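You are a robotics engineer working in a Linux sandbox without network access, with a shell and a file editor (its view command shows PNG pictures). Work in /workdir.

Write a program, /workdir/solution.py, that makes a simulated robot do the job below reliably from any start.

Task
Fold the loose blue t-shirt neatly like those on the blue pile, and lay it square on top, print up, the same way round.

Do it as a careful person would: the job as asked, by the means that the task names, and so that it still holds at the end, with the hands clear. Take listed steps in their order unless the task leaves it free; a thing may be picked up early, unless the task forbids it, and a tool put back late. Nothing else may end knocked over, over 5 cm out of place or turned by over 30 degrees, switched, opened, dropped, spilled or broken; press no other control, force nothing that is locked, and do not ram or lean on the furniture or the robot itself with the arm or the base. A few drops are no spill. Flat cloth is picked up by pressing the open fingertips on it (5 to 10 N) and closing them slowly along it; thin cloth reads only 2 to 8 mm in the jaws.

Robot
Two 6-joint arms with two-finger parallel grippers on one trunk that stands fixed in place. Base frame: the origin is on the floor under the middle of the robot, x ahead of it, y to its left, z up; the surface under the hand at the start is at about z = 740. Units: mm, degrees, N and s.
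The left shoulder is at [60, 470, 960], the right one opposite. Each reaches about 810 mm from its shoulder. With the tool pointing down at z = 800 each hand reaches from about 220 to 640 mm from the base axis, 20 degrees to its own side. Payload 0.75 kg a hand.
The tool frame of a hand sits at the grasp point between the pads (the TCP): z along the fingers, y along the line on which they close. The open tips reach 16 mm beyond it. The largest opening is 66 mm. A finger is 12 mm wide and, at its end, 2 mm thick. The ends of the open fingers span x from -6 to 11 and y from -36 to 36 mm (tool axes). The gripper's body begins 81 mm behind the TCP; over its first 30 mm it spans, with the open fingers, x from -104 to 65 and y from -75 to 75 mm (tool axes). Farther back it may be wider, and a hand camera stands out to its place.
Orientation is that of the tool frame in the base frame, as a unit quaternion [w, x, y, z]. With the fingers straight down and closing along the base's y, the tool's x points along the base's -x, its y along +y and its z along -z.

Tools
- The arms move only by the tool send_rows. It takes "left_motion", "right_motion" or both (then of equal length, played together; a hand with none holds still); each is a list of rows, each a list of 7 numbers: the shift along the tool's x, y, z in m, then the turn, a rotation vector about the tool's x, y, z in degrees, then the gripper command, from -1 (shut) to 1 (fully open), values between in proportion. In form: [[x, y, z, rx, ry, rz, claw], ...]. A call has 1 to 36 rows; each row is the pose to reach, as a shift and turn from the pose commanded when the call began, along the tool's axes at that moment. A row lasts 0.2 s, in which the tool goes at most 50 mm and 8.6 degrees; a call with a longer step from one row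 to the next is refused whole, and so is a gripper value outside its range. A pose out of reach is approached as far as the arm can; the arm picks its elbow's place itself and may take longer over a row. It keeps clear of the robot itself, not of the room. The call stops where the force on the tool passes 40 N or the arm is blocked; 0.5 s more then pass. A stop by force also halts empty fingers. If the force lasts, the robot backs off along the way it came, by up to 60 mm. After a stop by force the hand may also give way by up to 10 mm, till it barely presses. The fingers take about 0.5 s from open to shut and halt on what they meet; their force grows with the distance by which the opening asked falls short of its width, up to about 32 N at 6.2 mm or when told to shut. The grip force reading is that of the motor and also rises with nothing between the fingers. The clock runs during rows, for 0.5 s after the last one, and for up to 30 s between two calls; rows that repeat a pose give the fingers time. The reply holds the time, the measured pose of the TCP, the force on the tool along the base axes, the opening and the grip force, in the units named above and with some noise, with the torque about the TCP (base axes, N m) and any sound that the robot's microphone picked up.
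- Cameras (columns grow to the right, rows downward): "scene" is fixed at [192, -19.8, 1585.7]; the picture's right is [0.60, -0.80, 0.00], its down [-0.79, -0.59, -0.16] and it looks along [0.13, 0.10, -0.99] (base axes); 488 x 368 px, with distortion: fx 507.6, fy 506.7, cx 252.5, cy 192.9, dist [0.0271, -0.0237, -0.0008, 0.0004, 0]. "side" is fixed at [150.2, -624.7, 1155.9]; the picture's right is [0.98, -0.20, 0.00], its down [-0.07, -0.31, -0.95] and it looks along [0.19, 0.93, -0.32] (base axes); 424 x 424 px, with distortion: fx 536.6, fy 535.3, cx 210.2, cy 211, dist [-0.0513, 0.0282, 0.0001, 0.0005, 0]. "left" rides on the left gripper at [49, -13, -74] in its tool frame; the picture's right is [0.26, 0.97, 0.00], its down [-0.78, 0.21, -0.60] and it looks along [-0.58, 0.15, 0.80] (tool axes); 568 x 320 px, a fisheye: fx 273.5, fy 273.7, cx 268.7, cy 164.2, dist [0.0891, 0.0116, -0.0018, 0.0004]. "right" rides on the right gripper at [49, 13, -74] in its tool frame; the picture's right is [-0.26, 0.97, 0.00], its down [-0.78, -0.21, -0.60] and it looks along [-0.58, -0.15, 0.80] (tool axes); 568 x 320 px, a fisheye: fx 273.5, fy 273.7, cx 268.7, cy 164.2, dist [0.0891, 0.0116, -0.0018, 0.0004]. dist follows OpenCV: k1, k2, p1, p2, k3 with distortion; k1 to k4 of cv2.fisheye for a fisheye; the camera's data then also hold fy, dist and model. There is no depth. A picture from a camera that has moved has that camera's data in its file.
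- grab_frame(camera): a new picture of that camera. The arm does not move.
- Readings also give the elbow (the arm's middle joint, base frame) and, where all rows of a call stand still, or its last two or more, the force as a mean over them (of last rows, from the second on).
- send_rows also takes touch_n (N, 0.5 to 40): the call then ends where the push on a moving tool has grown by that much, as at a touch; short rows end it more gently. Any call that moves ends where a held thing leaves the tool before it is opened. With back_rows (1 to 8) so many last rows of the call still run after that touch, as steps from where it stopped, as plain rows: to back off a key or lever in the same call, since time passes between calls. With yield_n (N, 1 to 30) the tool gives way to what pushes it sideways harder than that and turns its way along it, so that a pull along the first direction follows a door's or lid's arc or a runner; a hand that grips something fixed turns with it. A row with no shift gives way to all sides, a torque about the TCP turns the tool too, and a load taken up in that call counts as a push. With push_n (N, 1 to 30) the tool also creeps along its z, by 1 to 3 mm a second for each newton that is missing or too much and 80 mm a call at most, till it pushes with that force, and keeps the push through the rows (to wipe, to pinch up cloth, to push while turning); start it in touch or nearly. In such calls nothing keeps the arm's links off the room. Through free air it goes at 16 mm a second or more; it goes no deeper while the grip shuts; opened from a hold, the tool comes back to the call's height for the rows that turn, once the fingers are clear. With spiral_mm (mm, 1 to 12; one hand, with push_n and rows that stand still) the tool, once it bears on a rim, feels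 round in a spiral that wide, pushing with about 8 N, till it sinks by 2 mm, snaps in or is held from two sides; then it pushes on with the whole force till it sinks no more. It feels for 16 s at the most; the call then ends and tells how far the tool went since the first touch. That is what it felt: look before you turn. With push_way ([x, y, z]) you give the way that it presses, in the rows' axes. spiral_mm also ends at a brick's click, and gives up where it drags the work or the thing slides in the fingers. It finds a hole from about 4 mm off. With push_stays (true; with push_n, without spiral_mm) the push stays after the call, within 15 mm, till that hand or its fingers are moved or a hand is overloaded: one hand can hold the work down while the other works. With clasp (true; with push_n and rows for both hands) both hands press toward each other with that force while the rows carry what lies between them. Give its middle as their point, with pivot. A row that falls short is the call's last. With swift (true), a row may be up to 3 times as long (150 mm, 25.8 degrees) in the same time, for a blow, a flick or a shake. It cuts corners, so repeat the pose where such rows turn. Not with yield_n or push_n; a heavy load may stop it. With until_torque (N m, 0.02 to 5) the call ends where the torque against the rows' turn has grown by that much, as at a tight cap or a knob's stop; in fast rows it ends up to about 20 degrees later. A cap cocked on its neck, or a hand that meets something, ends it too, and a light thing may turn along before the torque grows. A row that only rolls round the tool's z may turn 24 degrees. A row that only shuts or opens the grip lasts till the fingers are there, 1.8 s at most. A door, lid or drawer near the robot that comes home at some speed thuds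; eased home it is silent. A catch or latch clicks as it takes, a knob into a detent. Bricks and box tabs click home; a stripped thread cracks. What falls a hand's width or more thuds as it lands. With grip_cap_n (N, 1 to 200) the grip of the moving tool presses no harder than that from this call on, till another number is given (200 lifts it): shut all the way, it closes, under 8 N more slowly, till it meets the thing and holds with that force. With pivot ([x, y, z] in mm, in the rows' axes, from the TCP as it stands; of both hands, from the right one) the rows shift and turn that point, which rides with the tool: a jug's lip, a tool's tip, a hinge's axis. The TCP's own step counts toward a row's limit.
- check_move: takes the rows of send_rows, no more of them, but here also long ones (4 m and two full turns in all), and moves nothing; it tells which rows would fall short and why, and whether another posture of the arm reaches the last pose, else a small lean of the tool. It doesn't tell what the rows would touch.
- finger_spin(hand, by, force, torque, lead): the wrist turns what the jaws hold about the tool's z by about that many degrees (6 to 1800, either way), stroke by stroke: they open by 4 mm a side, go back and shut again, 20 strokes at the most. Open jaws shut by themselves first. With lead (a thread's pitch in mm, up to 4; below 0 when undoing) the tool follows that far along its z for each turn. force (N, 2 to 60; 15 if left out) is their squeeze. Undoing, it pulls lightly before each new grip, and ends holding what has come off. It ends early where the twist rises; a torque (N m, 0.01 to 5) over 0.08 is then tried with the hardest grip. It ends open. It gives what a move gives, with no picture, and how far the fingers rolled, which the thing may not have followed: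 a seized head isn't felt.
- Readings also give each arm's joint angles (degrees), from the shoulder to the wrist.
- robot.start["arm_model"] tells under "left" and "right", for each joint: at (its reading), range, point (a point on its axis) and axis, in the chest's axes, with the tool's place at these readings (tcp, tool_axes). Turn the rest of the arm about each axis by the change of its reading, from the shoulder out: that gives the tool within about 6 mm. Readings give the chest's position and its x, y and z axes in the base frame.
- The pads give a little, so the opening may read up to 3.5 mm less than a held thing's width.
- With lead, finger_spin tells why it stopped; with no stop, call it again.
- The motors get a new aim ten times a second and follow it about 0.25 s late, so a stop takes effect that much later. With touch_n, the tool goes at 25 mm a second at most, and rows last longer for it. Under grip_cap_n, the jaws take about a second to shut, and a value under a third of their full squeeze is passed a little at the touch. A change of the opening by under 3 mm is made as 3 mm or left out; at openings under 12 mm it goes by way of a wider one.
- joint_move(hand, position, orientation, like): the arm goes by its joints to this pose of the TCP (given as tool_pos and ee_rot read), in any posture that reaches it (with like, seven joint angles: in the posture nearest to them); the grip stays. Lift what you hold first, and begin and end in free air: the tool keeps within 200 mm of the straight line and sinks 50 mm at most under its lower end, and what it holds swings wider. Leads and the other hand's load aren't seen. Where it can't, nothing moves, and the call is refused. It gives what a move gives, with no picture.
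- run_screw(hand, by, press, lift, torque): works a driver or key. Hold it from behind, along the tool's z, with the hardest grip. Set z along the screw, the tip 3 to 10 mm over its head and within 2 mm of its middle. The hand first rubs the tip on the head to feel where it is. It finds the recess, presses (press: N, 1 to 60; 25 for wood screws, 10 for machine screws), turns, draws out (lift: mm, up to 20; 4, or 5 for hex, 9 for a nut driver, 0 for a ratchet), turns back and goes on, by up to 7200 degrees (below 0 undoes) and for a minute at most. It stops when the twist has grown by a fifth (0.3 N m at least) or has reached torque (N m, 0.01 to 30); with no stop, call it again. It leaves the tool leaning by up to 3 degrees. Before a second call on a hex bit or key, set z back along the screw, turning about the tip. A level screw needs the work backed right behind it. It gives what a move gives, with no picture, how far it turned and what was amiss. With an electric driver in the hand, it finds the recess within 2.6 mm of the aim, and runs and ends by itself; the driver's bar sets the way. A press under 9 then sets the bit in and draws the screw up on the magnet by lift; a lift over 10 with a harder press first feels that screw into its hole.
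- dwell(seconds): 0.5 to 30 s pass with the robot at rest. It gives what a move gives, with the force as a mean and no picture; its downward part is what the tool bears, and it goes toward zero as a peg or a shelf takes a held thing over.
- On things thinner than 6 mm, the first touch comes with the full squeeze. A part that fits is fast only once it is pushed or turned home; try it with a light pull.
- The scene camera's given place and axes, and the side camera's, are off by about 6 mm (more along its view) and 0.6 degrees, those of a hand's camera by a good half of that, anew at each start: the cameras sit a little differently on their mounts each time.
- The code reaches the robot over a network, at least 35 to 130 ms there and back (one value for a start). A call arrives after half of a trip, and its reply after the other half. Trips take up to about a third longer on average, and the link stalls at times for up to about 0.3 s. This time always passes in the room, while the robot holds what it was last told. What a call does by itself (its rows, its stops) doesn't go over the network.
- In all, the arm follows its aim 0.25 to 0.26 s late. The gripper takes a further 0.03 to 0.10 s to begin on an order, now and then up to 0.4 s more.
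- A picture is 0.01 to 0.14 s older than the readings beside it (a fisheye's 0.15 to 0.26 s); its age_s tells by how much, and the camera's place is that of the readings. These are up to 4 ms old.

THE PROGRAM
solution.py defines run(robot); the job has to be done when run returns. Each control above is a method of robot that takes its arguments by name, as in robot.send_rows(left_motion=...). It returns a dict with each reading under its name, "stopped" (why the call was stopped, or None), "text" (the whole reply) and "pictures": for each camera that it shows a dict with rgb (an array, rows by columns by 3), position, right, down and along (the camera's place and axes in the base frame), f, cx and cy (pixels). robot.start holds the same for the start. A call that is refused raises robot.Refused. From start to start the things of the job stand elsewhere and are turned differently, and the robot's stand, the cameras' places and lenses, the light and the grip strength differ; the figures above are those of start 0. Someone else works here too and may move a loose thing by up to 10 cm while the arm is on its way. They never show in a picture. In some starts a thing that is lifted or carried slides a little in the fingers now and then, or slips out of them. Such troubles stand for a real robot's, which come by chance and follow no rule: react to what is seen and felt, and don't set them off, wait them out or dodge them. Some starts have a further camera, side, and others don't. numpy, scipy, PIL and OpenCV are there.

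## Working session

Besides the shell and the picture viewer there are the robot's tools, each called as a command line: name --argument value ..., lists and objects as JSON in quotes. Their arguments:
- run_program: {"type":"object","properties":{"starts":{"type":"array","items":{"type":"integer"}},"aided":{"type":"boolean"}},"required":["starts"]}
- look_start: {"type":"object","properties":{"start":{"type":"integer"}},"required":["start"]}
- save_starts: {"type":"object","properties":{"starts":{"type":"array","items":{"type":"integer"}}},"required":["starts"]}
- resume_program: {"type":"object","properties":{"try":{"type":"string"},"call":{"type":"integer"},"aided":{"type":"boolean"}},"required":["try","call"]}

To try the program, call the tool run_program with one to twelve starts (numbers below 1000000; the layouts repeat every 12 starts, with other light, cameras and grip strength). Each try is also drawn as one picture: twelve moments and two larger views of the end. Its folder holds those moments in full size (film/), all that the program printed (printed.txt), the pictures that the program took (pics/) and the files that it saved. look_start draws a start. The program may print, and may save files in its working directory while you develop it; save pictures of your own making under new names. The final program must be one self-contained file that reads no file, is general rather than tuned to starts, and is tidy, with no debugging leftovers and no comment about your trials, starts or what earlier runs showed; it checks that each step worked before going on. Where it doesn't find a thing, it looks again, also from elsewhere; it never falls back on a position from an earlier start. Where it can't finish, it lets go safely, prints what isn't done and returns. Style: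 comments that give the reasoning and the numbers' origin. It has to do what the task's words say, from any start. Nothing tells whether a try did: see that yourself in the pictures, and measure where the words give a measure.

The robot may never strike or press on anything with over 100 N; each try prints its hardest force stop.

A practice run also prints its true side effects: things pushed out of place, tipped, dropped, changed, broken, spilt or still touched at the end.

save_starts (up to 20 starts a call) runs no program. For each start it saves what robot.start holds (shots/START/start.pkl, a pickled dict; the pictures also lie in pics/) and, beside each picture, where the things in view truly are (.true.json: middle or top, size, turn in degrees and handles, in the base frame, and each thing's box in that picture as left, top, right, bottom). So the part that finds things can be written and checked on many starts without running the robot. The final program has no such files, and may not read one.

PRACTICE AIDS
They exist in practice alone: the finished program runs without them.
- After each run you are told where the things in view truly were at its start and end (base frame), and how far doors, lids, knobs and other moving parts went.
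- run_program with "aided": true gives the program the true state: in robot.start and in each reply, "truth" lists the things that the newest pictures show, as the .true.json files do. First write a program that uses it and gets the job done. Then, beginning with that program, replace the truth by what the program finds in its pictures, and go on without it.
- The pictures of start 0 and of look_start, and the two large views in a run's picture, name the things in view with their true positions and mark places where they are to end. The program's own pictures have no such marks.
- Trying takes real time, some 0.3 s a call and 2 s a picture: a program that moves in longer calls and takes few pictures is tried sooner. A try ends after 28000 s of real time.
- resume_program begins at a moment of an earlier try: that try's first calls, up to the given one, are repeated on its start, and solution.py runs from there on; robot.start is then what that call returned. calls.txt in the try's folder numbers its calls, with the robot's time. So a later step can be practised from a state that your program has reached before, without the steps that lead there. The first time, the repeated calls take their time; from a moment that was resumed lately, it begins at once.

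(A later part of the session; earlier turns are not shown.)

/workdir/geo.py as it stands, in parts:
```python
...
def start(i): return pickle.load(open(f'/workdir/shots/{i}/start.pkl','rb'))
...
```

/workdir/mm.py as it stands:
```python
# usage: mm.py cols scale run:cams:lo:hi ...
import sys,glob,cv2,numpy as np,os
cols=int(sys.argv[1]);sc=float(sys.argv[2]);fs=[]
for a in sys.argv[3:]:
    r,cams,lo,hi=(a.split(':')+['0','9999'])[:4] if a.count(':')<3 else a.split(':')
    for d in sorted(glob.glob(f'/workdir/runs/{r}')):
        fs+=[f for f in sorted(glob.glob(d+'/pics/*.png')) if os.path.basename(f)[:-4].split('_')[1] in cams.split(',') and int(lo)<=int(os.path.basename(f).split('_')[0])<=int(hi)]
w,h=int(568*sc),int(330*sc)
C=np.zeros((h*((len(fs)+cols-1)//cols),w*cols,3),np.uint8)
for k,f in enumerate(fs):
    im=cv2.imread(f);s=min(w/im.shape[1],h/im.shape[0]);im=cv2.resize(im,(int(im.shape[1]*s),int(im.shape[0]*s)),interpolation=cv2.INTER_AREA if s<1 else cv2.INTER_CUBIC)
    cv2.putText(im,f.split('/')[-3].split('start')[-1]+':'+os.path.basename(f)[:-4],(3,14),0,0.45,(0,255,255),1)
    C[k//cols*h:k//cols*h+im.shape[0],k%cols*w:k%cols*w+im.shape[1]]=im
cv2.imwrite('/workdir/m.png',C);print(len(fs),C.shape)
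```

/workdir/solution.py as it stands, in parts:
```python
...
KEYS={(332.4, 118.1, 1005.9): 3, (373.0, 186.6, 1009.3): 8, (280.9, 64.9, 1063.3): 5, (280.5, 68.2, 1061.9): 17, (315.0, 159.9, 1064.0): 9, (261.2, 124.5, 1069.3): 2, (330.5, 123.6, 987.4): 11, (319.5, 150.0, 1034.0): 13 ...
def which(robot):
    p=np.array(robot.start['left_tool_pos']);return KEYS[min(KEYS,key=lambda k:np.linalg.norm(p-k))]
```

View /workdir/m.png

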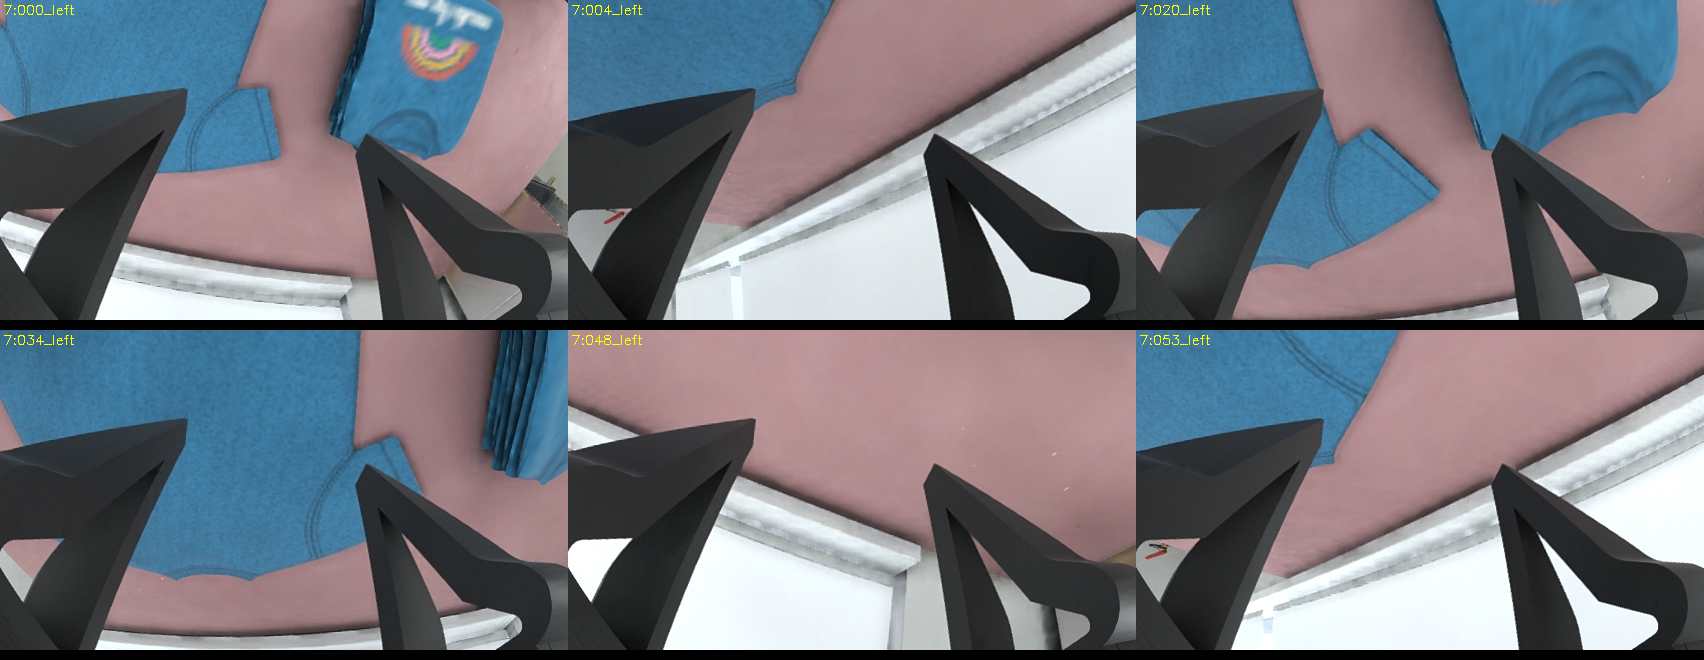

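```bash
cd /workdir && cat dev/e2.py dev/e3.py dev/kin.py; cat runs/003_start7/printed.txt | cut -c1-200 | head -40
```

```text
def run(robot):
    import pickle
    b=Bot(robot)
    rng=np.random.default_rng(1)
    log=[]
    def rec(tag):
        log.append(dict(tag=tag,cmd={h:(b.p[h].copy(),b.R[h].as_matrix()) for h in H},rep={k:v for k,v in b.last.items() if k!='pictures'}))
    rec('start')
    for k in range(7):
        T={}
        for h,sg in (('left',1),('right',-1)):
            az=rng.uniform(-50,-10)*sg;r=rng.uniform(380,620);tilt=max(0,(r-450)/5)
            T[h]=(np.array([60+r*np.cos(np.radians(az)),470*sg+r*np.sin(np.radians(az)),rng.uniform(870,920)]),ori(az,tilt,rng.uniform(-40,40)))
            T[h][0][1]=sg*max(sg*T[h][0][1],120)
        b.go(**T);rec('big')
        if k<2:
            for j in range(2): b.last=robot.dwell(seconds=0.5);rec('dwell')
        if k<5: b.snap('left','right')
        ax=[np.array([0,0,1.]),np.array([0,1.,0]),np.array([1.,0,0])][k%3]
        for d in ([-10,-10,-10,-10,10,10,10,10,10] if k<3 else [-30,30]):
            b.go(left=(b.p['left']+ax*d,),right=(b.p['right']+ax*d*np.array([1,-1,1]),));rec('small')
    pickle.dump(log,open('log.pkl','wb'))
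def pinch(b,h,p,R,g=0.2,depth=22,cams=()):
    b.go(**{h:(np.r_[p[:2],800],R,g)})
    b.go(**{h:(np.r_[p[:2],765],)},step=12);b.show('near')
    for k in range(3):
        b.go(**{h:(b.p[h]-[0,0,8],)},n=1);b.show('down')
        if b.pos(h)[2]-b.p[h][2]>14:break
    b.snap(h,*cams)
    b.go(**{h:(None,None,-1)},n=10);b.show('shut')
    b.snap(h,*cams)
def run(robot):
    b=Bot(robot)
    t=[x for x in robot.start['truth'] if x['name']=='blue t-shirt'][0]
    c=np.array(t['own_corners']);hem=(c[0]+c[1])/2;u=np.array(t['neck'])-hem;u/=np.linalg.norm(u);v=np.array([-u[1],u[0],0])
    W=lambda a,l,z:np.array([*(hem+u*a+v*l)[:2],z])
    b.go(left=([330,250,900],ori(-70,20)))
    pinch(b,'right',W(310,-210,0),ori(35,0),cams=('scene',))
    b.go(right=(W(310,-170,850),),step=15);b.show('lift');b.snap('scene','right','left')
    b.go(right=(W(310,-90,905),ori(45,20)),step=15);b.show('mid');b.snap('scene','right','left')
    b.go(right=(W(310,0,800),ori(50,40)),step=15);b.show('mid');b.snap('scene','right','left')
    b.go(right=(W(310,20,770),),step=15);b.show('end');b.snap('scene','right','left')
    b.go(right=(None,None,0.2),n=3)
    b.go(right=(b.p['right']+[0,0,80],))
    b.go(right=([330,-300,950],ori(60,20)));b.snap('scene','right','left')
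    pinch(b,'left',W(120,140,0),ori(-90,0),cams=('scene',))
    b.go(left=(W(120,120,830),),step=15);b.show('lift');b.snap('scene','right','left')
    b.go(left=(W(120,50,810),),step=15);b.show('lift');b.snap('scene','right','left')
    b.go(left=(W(120,40,765),),step=15)
    b.go(left=(None,None,0.2),n=3)
    b.go(left=(b.p['left']+[0,0,80],))
    b.go(left=([330,300,950],ori(-60,20)));b.snap('scene','right','left')
import numpy as np
from scipy.spatial.transform import Rotation as Rot
class Kin:
    def __init__(s,start,h):
        m=start['arm_model'][h];k=[0,1,3,4,5,6]
        c=np.array(start['chest position']);A=np.array(start['chest axes'])
        s.q0=np.array(m['at'])[k];s.pt=c+np.array(m['point'])[k]@A;s.ax=np.array(m['axis'])[k]@A
        s.ax/=np.linalg.norm(s.ax,axis=1)[:,None]
        s.p0=c+np.array(m['tcp'])@A;s.R0=Rot.from_matrix((np.array(m['tool_axes'])@A).T).as_matrix();s.rng=np.array(m['range'])[k]
    def fk(s,q,jac=False):
        R=np.eye(3);t=np.zeros(3);pts=[];axs=[]
        for p,a,d in zip(s.pt,s.ax,np.radians(q-s.q0)):
            pts.append(R@p+t);axs.append(R@a)
            Q=Rot.from_rotvec(a*d).as_matrix();t=t+R@(p-Q@p);R=R@Q
        P=R@s.p0+t
        if jac: return P,R@s.R0,np.vstack([np.cross(axs,P-np.array(pts)).T,np.array(axs).T])
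        return P,R@s.R0
    def ik(s,p,R,q):
        q=np.array(q,float)
        for _ in range(40):
            P,Q,J=s.fk(q,True);e=np.r_[p-P,200*Rot.from_matrix(R@Q.T).as_rotvec()];J[3:]*=200
            if np.abs(e).max()<0.02:break
            q+=np.clip(np.degrees(np.linalg.solve(J.T@J+4*np.eye(6),J.T@e)),-15,15)
        return q
above t 2.8 None
    left cmd [215.1 -96.3 800. ] err [10.  14.7  7.1] rot [1.8 0.2 3.1] F [-3.4, 10.7, 2.8] w 40.0 0.1
    right cmd [ 530.5 -181.   800. ] err [-3.4 -3.1  0.6] rot [-0.1  0.7  0.1] F [-7.0, -4.5, 3.7] w 40.0 0.0
time_s: 2.8
left_tool_pos: [225.1, -81.6, 807.1]
left_ee_rot: [0.158, 0.609, 0.767, -0.124]
left_contact_force: [-3.4, 10.7, 2.8]
left_torque: [0.26, 0.05, -0.03]
left_gripper_width: 40.0
left_grasp_force: 0.1
left_joint angles: [72.8, 41.0, 0.0, 80.6, 2.6, 35.4, -5.9]
left_elbow: [131.2, 239.0, 1147.9]
left hand out of reach, approached as far as the arm can: row 11 (row 11: the arm would meet the robot's body; short by 15.0 mm and 3.0 degrees)
right_tool_pos: [527.1, -184.1, 800.6]
right_ee_rot: [0.285, -0.247, 0.923, 0.079]
right_contact_force: [-7.0, -4.5, 3.7]
right_torque: [-0.16, 0.14, 0.06]
right_gripper_width: 40.0
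right_grasp_force: 0.0
right_joint angles: [31.7, 34.5, 0.0, 99.4, -3.4, 11.8, 4.9]
right_elbow: [246.1, -355.0, 1174.0]
left joints allow a turn about the tool's z of: [170.0, -180.0]
right joints allow a turn about the tool's z of: [170.0, -180.0]
chest position: [0.0, -0.0, 959.9]
chest axes: [[1.0, 0.0, 0.0], [0.0, 1.0, 0.0], [0.0, 0.0, 1.0]]
dict_keys(['stopped', 'text', 'time_s', 'left_tool_pos', 'left_ee_rot', 'left_contact_force', 'left_torque', 'left_gripper_width', 'left_grasp_force', 'left_joint angles', 'left_elbow', 'left hand out
near t 3.8 None
    left cmd [215.1 -96.3 765. ] err [10.4 13.4 39.6] rot [1.5 0.1 3.2] F [-1.5, 7.6, 3.3] w 40.0 0.1
    right cmd [ 530.5 -181.   765. ] err [-2.6 -2.4 26.9] rot [ 0.1  0.6 -0.1] F [-7.2, -4.7, 4.2] w 40.0 0.0
press t 6.0 None
    left cmd [215.1 -96.3 765. ] err [12.6  5.2 16.2] rot [1.5 0.3 3.4] F [-4.3, 10.8, 2.9] w 40.0 0.2
    right cmd [ 530.5 -181.   765. ] err [ 6.8  3.8 11. ] rot [ 0.1  0.6 -0. ] F [-8.0, -6.1, 5.1] w 40.0 0.0
time_s: 6.0
left_tool_pos: [227.7, -91.1, 781.2]
left_ee_rot: [0.16, 0.607, 0.768, -0.126]
left_contact_force: [-4.3, 10.8, 2.9]
left_mean force: [-3.12, 9.84, 3.28]
left_torque: [0.27, 0.04, -0.04]
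left_gripper_width: 40.0
left_grasp_force: 0.2
```

```bash
cd /workdir && cat > dev/lib2.py <<'EOF'
import numpy as np, cv2
from scipy.spatial.transform import Rotation as Rot
H=('left','right');SG={'left':1,'right':-1}
SH={h:np.array([60,470.*SG[h],960]) for h in H}
def log(*a):
    with open('log.txt','a') as f: print(*a,file=f)
def ori(az,tilt,roll=0):
    return Rot.from_euler('ZYZ',[az,180-tilt,roll],degrees=True)
def quat(q): return Rot.from_quat([q[1],q[2],q[3],q[0]])
def grip(w): return -1.0 if w<=0 else min(1.,w/33-1)
def azim(h,p): return np.degrees(np.arctan2(p[1]-SH[h][1],p[0]-SH[h][0]))
def stretch(h,p,R): return np.linalg.norm(p-R.apply([0,0,200])-SH[h])
HULL=np.array([(x,y,-81) for x in(-37,25) for y in(-73,73)]+[(61,y,z) for y in(-25,25) for z in (-62,-86)]+[(x,y,-55) for x in(-25,25) for y in(-37,37)]+[(0,y,16) for y in(-20,20)],float)
def wallgap(p,R):
    P=p+R.apply(HULL);return np.maximum(P[:,0]-175,P[:,2]-830).min()
TIP=np.array([2.,0,16])
def tcp(tip,R): return np.asarray(tip,float)-R.apply(TIP)
def lean(h,tip,R,reach=590):
    "tilt R about the axis across the arm until the wrist is in reach"
    a=np.radians(azim(h,tip));ax=np.array([np.sin(a),-np.cos(a),0])
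    for t in np.arange(0,70,0.5):
        Q=Rot.from_rotvec(ax*np.radians(t))*R
        if stretch(h,tcp(tip,Q),Q)<=reach:break
    return Q
def pinch_ori(h,p,az_pref,wall=8,reach=590,span=70):
    best=None
    for az in np.arange(az_pref-span,az_pref+span+1,5):
        for t in np.arange(0,48,2):
            R=ori(az,t);q=tcp(np.r_[p[:2],732],R)
            if stretch(h,q,R)<=reach and wallgap(q,R)>=wall:
                c=abs(az-az_pref)*0.5+t
                if best is None or c<best[0]:best=(float(c),float(az),float(t))
                break
    return best
class Bot:
    def __init__(s,robot):
        s.r=robot; s.last=robot.start
        s.p={h:np.array(s.last[h+'_tool_pos'],float) for h in H} if 'left_tool_pos' in s.last else None
        if s.p is None:
            s.last=robot.dwell(seconds=0.5);s.p={h:np.array(s.last[h+'_tool_pos'],float) for h in H}
        s.R={h:quat(s.last[h+'_ee_rot']) for h in H}
        s.g={h:1.0 if s.last[h+'_gripper_width']>64 else (-1.0 if s.last[h+'_grasp_force']>4 else grip(s.last[h+'_gripper_width'])) for h in H}
    def pos(s,h): return np.array(s.last[h+'_tool_pos'],float)
    def w(s,h): return s.last[h+'_gripper_width']
    def fz(s,h): return s.last[h+'_contact_force'][2]
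    def show(s,tag,hs=H):
        l=s.last
        log(tag,'t',l['time_s'],l['stopped'] or '',*[f"| {h[0]} {s.p[h].round(0)} e{(s.pos(h)-s.p[h]).round(0)} F{np.round(l[h+'_contact_force'])} w{l[h+'_gripper_width']} {l[h+'_grasp_force']}" for h in hs])
    def play(s,paths,**kw):
        n=max(len(v) for v in paths.values())
        paths={h:list(v)+[v[-1]]*(n-len(v)) for h,v in paths.items()}
        out={h:[] for h in paths};prev={h:(s.p[h],s.R[h],s.g[h]) for h in paths}
        for i in range(n):
            k=int(max(np.ceil(max(1e-3,np.linalg.norm(v[i][0]-prev[h][0])/48,np.degrees((v[i][1]*prev[h][1].inv()).magnitude())/8.4)) for h,v in paths.items()))
            for h,v in paths.items():
                p0,R0,g0=prev[h];p,R,g=v[i];w=(R*R0.inv()).as_rotvec()
                out[h]+=[(p0+(p-p0)*u,Rot.from_rotvec(w*u)*R0,g) for u in np.arange(1,k+1)/k];prev[h]=v[i]
        paths=out;n=len(next(iter(out.values())))
        for i in range(0,n,36):
            a={}
            for h,v in paths.items():
                Ri=s.R[h].inv()
                a[h+'_motion']=[[*map(float,Ri.apply(p-s.p[h])/1000),*map(float,(Ri*R).as_rotvec(degrees=True)),float(g)] for p,R,g in v[i:i+36]]
            s.last=s.r.send_rows(**a,**kw)
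            for h,v in paths.items(): s.p[h],s.R[h],s.g[h]=v[i:i+36][-1]
            short=[l for l in s.last['text'].split('\n') if 'out of reach' in l]
            if s.last['stopped'] or short:
                log('STOP',s.last['stopped'],short)
                for h in paths: s.p[h]=s.pos(h);s.R[h]=quat(s.last[h+'_ee_rot'])
                break
        return s.last
    def go(s,step=45,n=None,hold=0,kw={},**t):
        T={}
        for h,v in t.items():
            p,R,g=(list(v)+[None,None])[:3]
            T[h]=(s.p[h] if p is None else np.array(p,float),s.R[h] if R is None else R,s.g[h] if g is None else g)
        n=n or int(max(1,*[np.ceil(max(np.linalg.norm(p-s.p[h])/step,np.degrees((R*s.R[h].inv()).magnitude())/8)) for h,(p,R,g) in T.items()]))
        P={}
        for h,(p,R,g) in T.items():
            w=(R*s.R[h].inv()).as_rotvec()
            P[h]=[(s.p[h]+(p-s.p[h])*u,Rot.from_rotvec(w*u)*s.R[h],g) for u in np.arange(1,n+1)/n]
            P[h]+=[P[h][-1]]*hold
        return s.play(P,**kw)
    def snap(s,*c):
        return [s.r.grab_frame(camera=k) for k in c if k!='side' or s.side]
    side=True
def pinch(b,T,opening=32,force=13,top=744,snap=False):
    "T: hand -> (xy, R)"
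    b.go(**{h:(tcp(np.r_[p[:2],top+85],R),R,grip(opening)) for h,(p,R) in T.items()})
    b.go(step=25,**{h:(tcp(np.r_[p[:2],top+2],R),) for h,(p,R) in T.items()});b.show('near',T)
    for k in range(6):
        d={}
        for h,(p,R) in T.items():
            e=force-b.fz(h)
            if e>2:
                d[h]=(b.p[h]-[0,0,np.clip(e*0.9,3,7)],)
        if not d:break
        b.go(n=1,**d);b.show('down',T)
    if snap:b.snap(*T)
    b.play({h:[(b.p[h],b.R[h],grip(w)) for w in list(np.arange(opening-5,12,-5))+[0]] for h in T});b.show('shut',T)
    if snap:b.snap(*T)
def release(b,hs,opening=24):
    b.play({h:[(b.p[h],b.R[h],grip(opening))]+[(b.p[h]+[0,0,z],b.R[h],grip(opening)) for z in (20,50,90)] for h in hs})
def park(b):
    b.go(left=([300,560,1010],ori(-50,0)),right=([300,-520,1010],ori(50,0)))
def frame(t):
    c=np.array(t['own_corners']);hem=(c[0]+c[1])/2;u=np.array(t['neck'])-hem;u[2]=0;u/=np.linalg.norm(u);v=np.array([-u[1],u[0],0])
    return mkframe(hem,np.degrees(np.arctan2(u[1],u[0])))
def mkframe(o,ang):
    a_=np.radians(ang);u=np.array([np.cos(a_),np.sin(a_)]);v=np.array([-u[1],u[0]]);o=np.array(o[:2],float)
    f=lambda a,l,z=0:np.array([*(o+u*a+v*l),z]);f.ang=ang;f.o=o
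    return f
def shirt(rep): return [x for x in rep['truth'] if x['name']=='blue t-shirt'][0]
def pile(rep): return max([x for x in rep['truth'] if x['name']!='blue t-shirt'],key=lambda t:t['centre'][2])
EOF
cat > dev/e7.py <<'EOF'
def half(b,W,w,end=432,a0=12,inset=14,hk=0.7):
    G={}
    for h in H:
        s=SG[h];p=W(a0,s*(w-inset));o=pinch_ori(h,p,W.ang-s*135,span=15);log(h,o);G[h]=(p,o)
    pinch(b,{h:(p,ori(*o[1:])) for h,(p,o) in G.items()},36,snap=True)
    P={};af=end/2;d=af-a0
    for h,(p,o) in G.items():
        s=SG[h];P[h]=[]
        for th in np.linspace(0,np.pi,25)[1:]:
            u=th/np.pi
            z=744+hk*d*np.sin(th)+26*u+(12*np.cos(th) if th<np.pi/2 else 0)
            tip=W(af-d*np.cos(th),s*(w-inset),z)
            k=np.clip((u-0.1)/0.7,0,1)
            R=lean(h,tip,ori(o[1]+k*s*90,o[2]*(1-k)));P[h].append((tcp(tip,R),R,-1.))
    b.play({h:v[:12] for h,v in P.items()});b.show('mid');b.snap('scene','side')
    b.play({h:v[12:] for h,v in P.items()});b.show('end');b.snap('scene','side')
    release(b,H);park(b);b.snap('scene','side');log(shirt(b.last))
def run(robot):
    b=Bot(robot)
    W=mkframe((204.5,-47.5),2.6)
    half(b,W,83)
EOF
cat > mk.py <<'EOF'
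import sys,pickle,glob,os
keys={tuple(pickle.load(open(f,'rb'))['left_tool_pos']):int(f.split('/')[1]) for f in glob.glob('shots/*/start.pkl')}
src=''.join(open('dev/'+a+'.py').read()+'\n' for a in sys.argv[1:])
src+=f"KEYS={keys!r}\ndef which(robot):\n    p=np.array(robot.start['left_tool_pos']);return KEYS[min(KEYS,key=lambda k:np.linalg.norm(p-k))]\n"
open('solution.py','w').write(src);compile(src,'s','exec')
EOF
python mk.py lib2 e7; python -c "
from geo import *
import glob,json
for i in range(20):
    s=start(i);print(i,list(s['pictures']),end='; ')
for f in glob.glob('shots/8/pics/*.true.json'):
    print([(t['centre'],t.get('yaw')) for t in json.load(open(f))['things']])
"
```

```text
0 ['scene', 'right', 'left', 'side']; 1 ['scene', 'right', 'left', 'side']; 2 ['scene', 'right', 'left', 'side']; 3 ['scene', 'right', 'left', 'side']; 4 ['scene', 'right', 'left', 'side']; 5 ['scene', 'right', 'left', 'side']; 6 ['scene', 'right', 'left', 'side']; 7 ['scene', 'right', 'left', 'side']; 8 ['scene', 'right', 'left', 'side']; 9 ['scene', 'right', 'left', 'side']; 10 ['scene', 'right', 'left', 'side']; 11 ['scene', 'right', 'left', 'side']; 12 ['scene', 'right', 'left', 'side']; 13 ['scene', 'right', 'left', 'side']; 14 ['scene', 'right', 'left', 'side']; 15 ['scene', 'right', 'left', 'side']; 16 ['scene', 'right', 'left', 'side']; 17 ['scene', 'right', 'left', 'side']; 18 ['scene', 'right', 'left', 'side']; 19 ['scene', 'right', 'left', 'side']; [([428.0, -39.0, 742.0], None), ([408.0, 385.0, 792.0], -69.0), ([419.0, 384.0, 771.0], -67.0), ([412.0, 388.0, 750.0], -70.0)]
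[([428.0, -39.0, 742.0], None), ([408.0, 385.0, 792.0], -69.0), ([419.0, 384.0, 771.0], -67.0), ([412.0, 388.0, 750.0], -70.0)]
[([428.0, -39.0, 742.0], None), ([408.0, 385.0, 792.0], -69.0), ([419.0, 384.0, 771.0], -67.0), ([412.0, 388.0, 750.0], -70.0)]
[([428.0, -39.0, 742.0], None), ([408.0, 385.0, 792.0], -69.0), ([419.0, 384.0, 771.0], -67.0), ([412.0, 388.0, 750.0], -70.0)]
```

resume_program --try "008_start8" --call 38 --aided true

```text
start 8: the program ran to its end; ended at 73 s after 18 calls; force stops 0; side effects: none; picture: runs/009_start8/film.png
truly, at the start (base frame, mm): blue t-shirt middle [428.0, -39.0, 742.0], its own corners (two of the hem, then the upper outer ends) [[205.0, -217.0, 742.0], [188.0, 115.0, 742.0], [530.0, 219.0, 743.0], [556.0, -285.0, 743.0]], the middle of its top edge [631.0, -28.0, 742.0], 100% lying open; folded blue t-shirt middle [408.0, 385.0, 792.0], turned -69.0 degrees; folded blue t-shirt middle [419.0, 384.0, 771.0], turned -67.0 degrees; folded blue t-shirt middle [412.0, 388.0, 750.0], turned -70.0 degrees
truly, at the end (base frame, mm): blue t-shirt middle [530.0, -30.0, 754.0], its own corners (two of the hem, then the upper outer ends) [[653.0, -97.0, 756.0], [650.0, 44.0, 752.0], [512.0, -70.0, 755.0], [544.0, 35.0, 753.0]], the middle of its top edge [625.0, -20.0, 742.0], 26% lying open; folded blue t-shirt middle [408.0, 385.0, 792.0], turned -69.0 degrees; folded blue t-shirt middle [419.0, 384.0, 771.0], turned -67.0 degrees; folded blue t-shirt middle [412.0, 388.0, 750.0], turned -70.0 degrees
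```

```bash
cd /workdir && cat runs/009_start8/log.txt; ls runs/009_start8/pics | grep png | tail -12; python mm.py 4 0.8 009_start8:left,right,scene,side:39:99
```

```text
left (35.5, -147.4, 28.0)
right (29.0, 147.6, 24.0)
near t 48.9  | l [218.  25. 761.] e[ 4.  6. -0.] F[-3.  3.  9.] w35.6 0.1 | r [ 224. -118.  761.] e[-2. -4. -1.] F[-2. -3.  8.] w36.0 0.1
down t 49.6  | l [218.  25. 757.] e[4. 5. 3.] F[-4.  7. 13.] w35.3 0.0 | r [ 224. -118.  757.] e[-1. -3.  3.] F[-2. -3. 13.] w35.6 0.0
shut t 56.4  | l [218.  25. 757.] e[7. 2. 2.] F[-2.  1. 11.] w6.2 4.9 | r [ 224. -118.  757.] e[ 1. -1.  3.] F[-1.  0. 10.] w7.8 5.4
mid t 59.6  | l [417.  33. 916.] e[13. 16. -8.] F[-11.  17.  -4.] w3.4 23.1 | r [ 424. -108.  916.] e[  7. -15.  -4.] F[ -8. -16.  -2.] w6.5 3.1
end t 62.7  | l [615.  44. 784.] e[-0.  4. -7.] F[-3.  2.  4.] w3.1 22.8 | r [622. -99. 785.] e[-7. -2. -4.] F[-16.  -9.   3.] w4.0 23.2
{'name': 'blue t-shirt', 'centre': [530.0, -30.0, 754.0], 'corners': [[445.0, -113.0, 767.0], [658.0, -111.0, 749.0], [658.0, 59.0, 745.0], [433.0, 50.0, 746.0]], 'top_z': 782.0, 'own_corners': [[653.0, -97.0, 756.0], [650.0, 44.0, 752.0], [512.0, -70.0, 755.0], [544.0, 35.0, 753.0]], 'lies_open': 0.26, 'neck': [625.0, -20.0, 742.0]}
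046_scene.png
051_left.png
052_right.png
055_left.png
056_right.png
058_scene.png
059_side.png
061_scene.png
062_side.png
066_scene.png
067_side.png
11 (792, 1816, 3)
```

View /workdir/m.png

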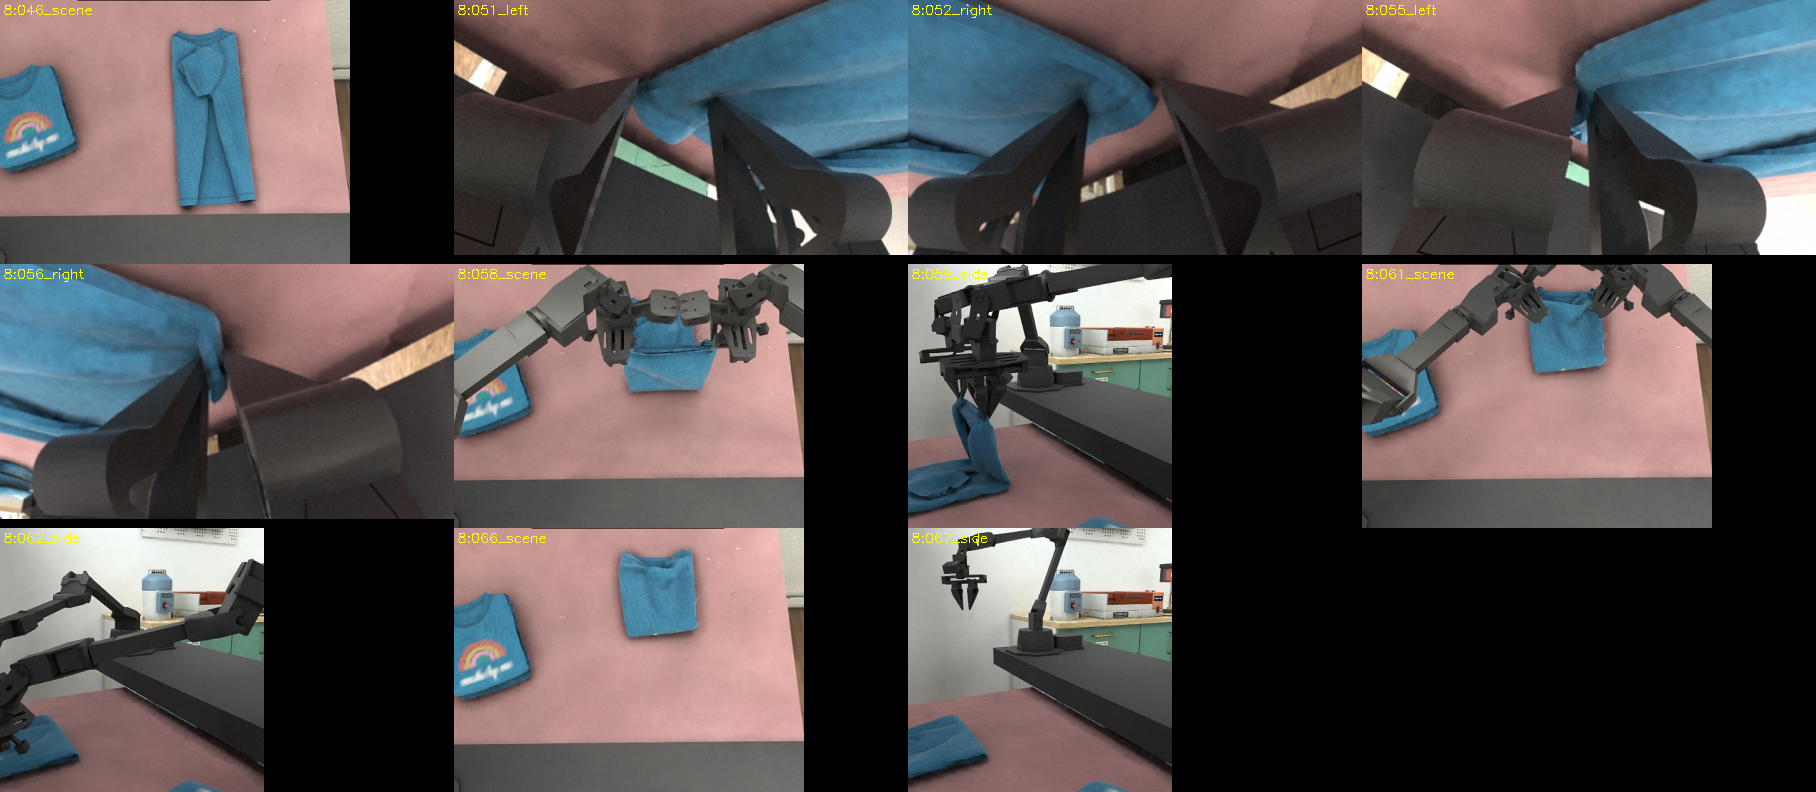

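```bash
cd /workdir && tail -2 runs/009_start8/calls.txt; cat > dev/e8.py <<'EOF'
def carry(b,W,Pf,opening=48,a0=14,L=230):
    "W: frame at the fold edge's middle; Pf: frame at the pile's near edge middle"
    h='left';p=W(a0,0);o=pinch_ori(h,p,W.ang-90,span=0);log(o)
    R=ori(*o[1:])
    pinch(b,{h:(p,R)},opening,snap=True)
    P=[]
    for a,z in ((a0+5,790),(a0+20,840),(a0+45,890),(a0+80,940),(a0+110,985),(a0+120,1030),(a0+120,1060)):
        tip=W(a,0,z);Q=lean(h,tip,R);P.append((tcp(tip,Q),Q,-1))
    b.play({h:P});b.show('up',[h]);b.snap('scene','side','left')
    t0=tip;t1=Pf(L+50,0,1060);P=[]
    for u in np.linspace(0,1,25)[1:]:
        tip=t0+(t1-t0)*u;Q=lean(h,tip,ori((1-u)*o[1]+u*(Pf.ang+90),0));P.append((tcp(tip,Q),Q,-1))
    b.play({h:P});b.show('over',[h]);b.snap('scene','side','left')
    R=ori(Pf.ang+90,0);P=[]
    for a,z in ((L+50,1020),(L+40,985),(L+5,975),(L-30,965),(L-65,950),(L-100,930),(L-130,905),(L-160,875),(L-185,850),(25,832),(8,822)):
        tip=Pf(a,0,z);Q=lean(h,tip,R);P.append((tcp(tip,Q),Q,-1))
    b.play({h:P[:5]});b.show('brush',[h]);b.snap('scene','side','left')
    b.play({h:P[5:]});b.show('laid',[h]);b.snap('scene','side','left')
    release(b,[h],30)
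    b.go(left=([330,130,1010],ori(20,0)));b.snap('scene','side','left')
    b.go(left=([330,-30,1010],ori(50,10)));b.snap('scene','side','left');log(b.last.get('truth'))
def run(robot):
    b=Bot(robot)
    W=mkframe((436,-32),3)
    c=mkframe((408,385),21);Pf=mkframe(c(-112,0),21)
    carry(b,W,Pf)
EOF
python mk.py lib2 e8
```

```text
55 72.5 s grab_frame
56 72.6 s grab_frame
```

resume_program --try "009_start8" --call 56 --aided true

```text
start 8: the program ran to its end; ended at 109 s after 32 calls; force stops 0; side effects: none; picture: runs/010_start8/film.png
truly, at the start (base frame, mm): blue t-shirt middle [428.0, -39.0, 742.0], its own corners (two of the hem, then the upper outer ends) [[205.0, -217.0, 742.0], [188.0, 115.0, 742.0], [530.0, 219.0, 743.0], [556.0, -285.0, 743.0]], the middle of its top edge [631.0, -28.0, 742.0], 100% lying open; folded blue t-shirt middle [408.0, 385.0, 792.0], turned -69.0 degrees; folded blue t-shirt middle [419.0, 384.0, 771.0], turned -67.0 degrees; folded blue t-shirt middle [412.0, 388.0, 750.0], turned -70.0 degrees
truly, at the end (base frame, mm): blue t-shirt middle [390.0, 372.0, 819.0], its own corners (two of the hem, then the upper outer ends) [[505.0, 463.0, 803.0], [516.0, 309.0, 787.0], [373.0, 400.0, 827.0], [410.0, 302.0, 819.0]], the middle of its top edge [497.0, 375.0, 805.0], 25% lying open
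```

```bash
cd /workdir && cat runs/010_start8/log.txt; python mm.py 5 0.66 010_start8:left,scene,side:69:199
```

```text
(16.0, -87.0, 16.0)
near t 77.4  | l [450. -29. 762.] e[0. 5. 2.] F[-2.  0.  8.] w48.0 0.1
down t 78.2  | l [450. -29. 758.] e[2. 4. 5.] F[-10.  10.  12.] w47.7 0.0
shut t 86.4  | l [450. -29. 758.] e[7. 6. 3.] F[ 9. -8.  9.] w6.5 8.9
up t 89.5  | l [ 563.  -16. 1071.] e[  2.  -2. -35.] F[ 9. -8. -1.] w6.2 7.7
over t 98.7  | l [ 564.  447. 1076.] e[  2.   4. -11.] F[-6.  1. -7.] w4.0 23.3
brush t 100.5  | l [457. 406. 966.] e[-0.  0. -5.] F[11. -1.  0.] w4.0 22.8
laid t 102.5  | l [310. 350. 838.] e[ 1.  6. -0.] F[ 8. -3. -2.] w4.0 22.4
STOP None ['left hand out of reach, approached as far as the arm can: row 4 (row 4: the arm is stretched; short by 29.0 mm and 5.0 degrees)']
[{'name': 'blue t-shirt', 'centre': [390.0, 372.0, 819.0], 'corners': [[343.0, 271.0, 826.0], [517.0, 300.0, 781.0], [482.0, 487.0, 813.0], [304.0, 440.0, 817.0]], 'top_z': 860.0, 'own_corners': [[505.0, 463.0, 803.0], [516.0, 309.0, 787.0], [373.0, 400.0, 827.0], [410.0, 302.0, 819.0]], 'lies_open': 0.25, 'neck': [497.0, 375.0, 805.0]}]
21 (1085, 1870, 3)
```

View /workdir/m.png

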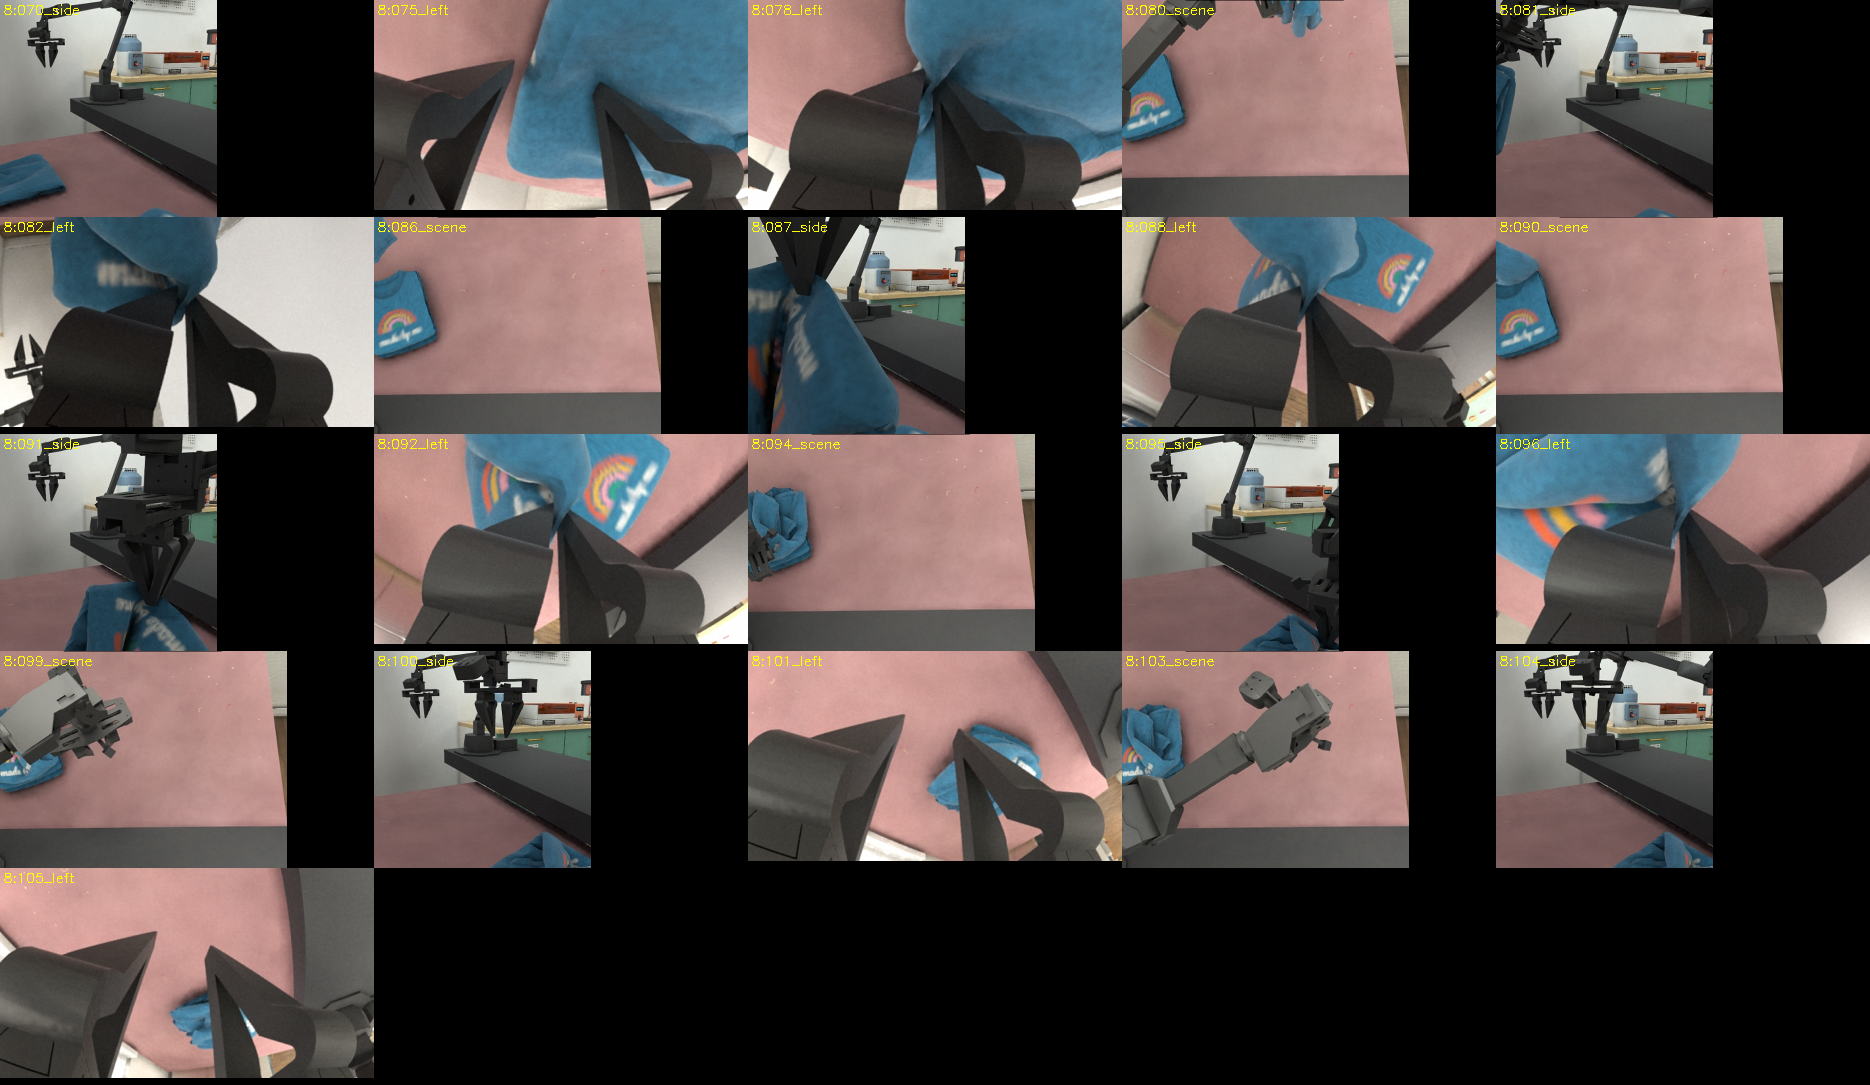

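View /workdir/runs/010_start8/film.png

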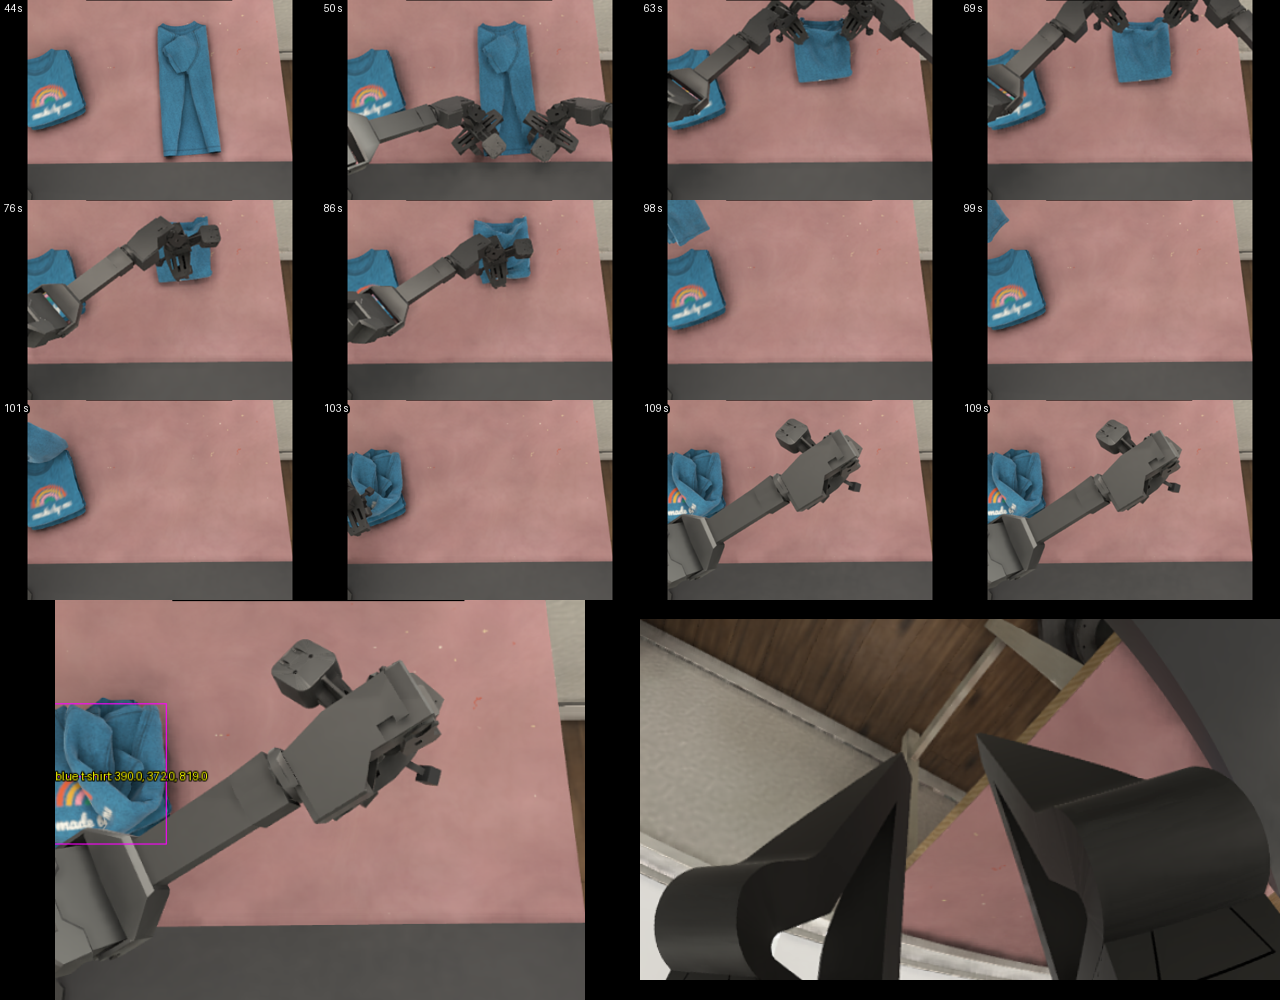

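```bash
cd /workdir && cat > dev/e9.py <<'EOF'
def halfA(b,W,w,a0=414,end=22,inset=10,hk=0.65):
    G={}
    for h in H:
        s=SG[h];p=W(a0,s*(w-inset));o=pinch_ori(h,p,W.ang-s*45,span=10);log(h,o);G[h]=(p,o)
    pinch(b,{h:(p,ori(*o[1:])) for h,(p,o) in G.items()},36,snap=True)
    P={};af=(a0+end)/2;d=a0-af
    for h,(p,o) in G.items():
        s=SG[h];P[h]=[]
        for th in np.linspace(0,np.pi,25)[1:]:
            u=th/np.pi
            z=744+hk*d*np.sin(th)+22*u+(12*np.cos(th) if th<np.pi/2 else 0)
            tip=W(af+d*np.cos(th),s*(w-inset),z)
            k=np.clip((u-0.1)/0.7,0,1)
            R=lean(h,tip,ori(o[1]*(1-k)+k*(W.ang-s*140),o[2]*(1-k)+k*30+8*np.sin(k*np.pi)));P[h].append((tcp(tip,R),R,-1.))
    b.play({h:v[:12] for h,v in P.items()});b.show('mid');b.snap('scene','side')
    b.play({h:v[12:] for h,v in P.items()});b.show('end');b.snap('scene','side')
    release(b,H);park(b);b.snap('scene','side');log(shirt(b.last))
def run(robot):
    b=Bot(robot)
    W=mkframe((204.5,-47.5),2.6)
    halfA(b,W,83)
EOF
python mk.py lib2 e9
```

```text
(no output)
```

resume_program --try "008_start8" --call 38 --aided true

```text
start 8: the program ran to its end; ended at 71 s after 21 calls; force stops 0; side effects: none; picture: runs/011_start8/film.png
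truly, at the start (base frame, mm): blue t-shirt middle [428.0, -39.0, 742.0], its own corners (two of the hem, then the upper outer ends) [[205.0, -217.0, 742.0], [188.0, 115.0, 742.0], [530.0, 219.0, 743.0], [556.0, -285.0, 743.0]], the middle of its top edge [631.0, -28.0, 742.0], 100% lying open; folded blue t-shirt middle [408.0, 385.0, 792.0], turned -69.0 degrees; folded blue t-shirt middle [419.0, 384.0, 771.0], turned -67.0 degrees; folded blue t-shirt middle [412.0, 388.0, 750.0], turned -70.0 degrees
truly, at the end (base frame, mm): blue t-shirt middle [321.0, -44.0, 756.0], its own corners (two of the hem, then the upper outer ends) [[233.0, -121.0, 746.0], [219.0, 15.0, 746.0], [323.0, -84.0, 764.0], [344.0, -54.0, 754.0]], the middle of its top edge [213.0, -34.0, 748.0], 25% lying open; folded blue t-shirt middle [408.0, 385.0, 792.0], turned -69.0 degrees; folded blue t-shirt middle [419.0, 384.0, 771.0], turned -67.0 degrees; folded blue t-shirt middle [412.0, 388.0, 750.0], turned -70.0 degrees
```

```bash
cd /workdir; cat runs/011_start8/log.txt; tail -1 runs/011_start8/calls.txt; python mm.py 4 0.8 011_start8:left,right,scene,side:50:199
```

```text
left (32.0, -42.4, 32.0)
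right (24.0, 47.6, 24.0)
near t 49.2  | l [610.  49. 761.] e[ 2.  6. -3.] F[-15.  10.   7.] w36.0 0.5 | r [ 618. -105.  761.] e[-3. -3. -2.] F[-15.  -9.   7.] w36.3 0.2
down t 50.0  | l [610.  49. 756.] e[4. 4. 2.] F[-14.   9.   9.] w36.0 0.2 | r [ 618. -105.  756.] e[-1. -2.  3.] F[-4. -2.  7.] w36.3 0.2
down t 51.1  | l [610.  49. 752.] e[5. 3. 5.] F[-2.  1.  8.] w36.0 0.0 | r [ 618. -105.  751.] e[ 1. -0.  8.] F[2. 0. 9.] w36.3 0.6
down t 52.0  | l [610.  49. 747.] e[6. 3. 9.] F[-9.  7. 12.] w36.3 0.5 | r [ 618. -105.  747.] e[ 2.  0. 11.] F[-3. -2. 10.] w36.3 0.6
down t 52.8  | l [610.  49. 747.] e[6. 2. 9.] F[-9.  5. 12.] w36.0 0.3 | r [ 618. -105.  744.] e[ 2.  1. 14.] F[-8. -6. 14.] w36.3 0.2
shut t 59.7  | l [610.  49. 747.] e[ 3. -5. 10.] F[-10.   6.  10.] w5.6 3.3 | r [ 618. -105.  744.] e[ 0.  7. 15.] F[-8. -4. 12.] w2.5 19.1
mid t 63.0  | l [420.  44. 896.] e[  1.   7. -17.] F[10. -8. -5.] w2.5 22.6 | r [ 427. -118.  897.] e[  0.  -4. -15.] F[10.  6. -5.] w1.9 17.7
end t 66.1  | l [228.  31. 781.] e[ 5.  6. -4.] F[ 1. -1.  4.] w2.5 23.0 | r [ 235. -123.  781.] e[ 0. -4.  1.] F[2. 0. 5.] w1.9 17.7
{'name': 'blue t-shirt', 'centre': [321.0, -44.0, 756.0], 'corners': [[225.0, -135.0, 749.0], [422.0, -120.0, 757.0], [412.0, 46.0, 743.0], [212.0, 36.0, 751.0]], 'top_z': 783.0, 'own_corners': [[233.0, -121.0, 746.0], [219.0, 15.0, 746.0], [323.0, -84.0, 764.0], [344.0, -54.0, 754.0]], 'lies_open': 0.25, 'neck': [213.0, -34.0, 748.0]}
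59 71.2 s grab_frame
10 (792, 1816, 3)
```

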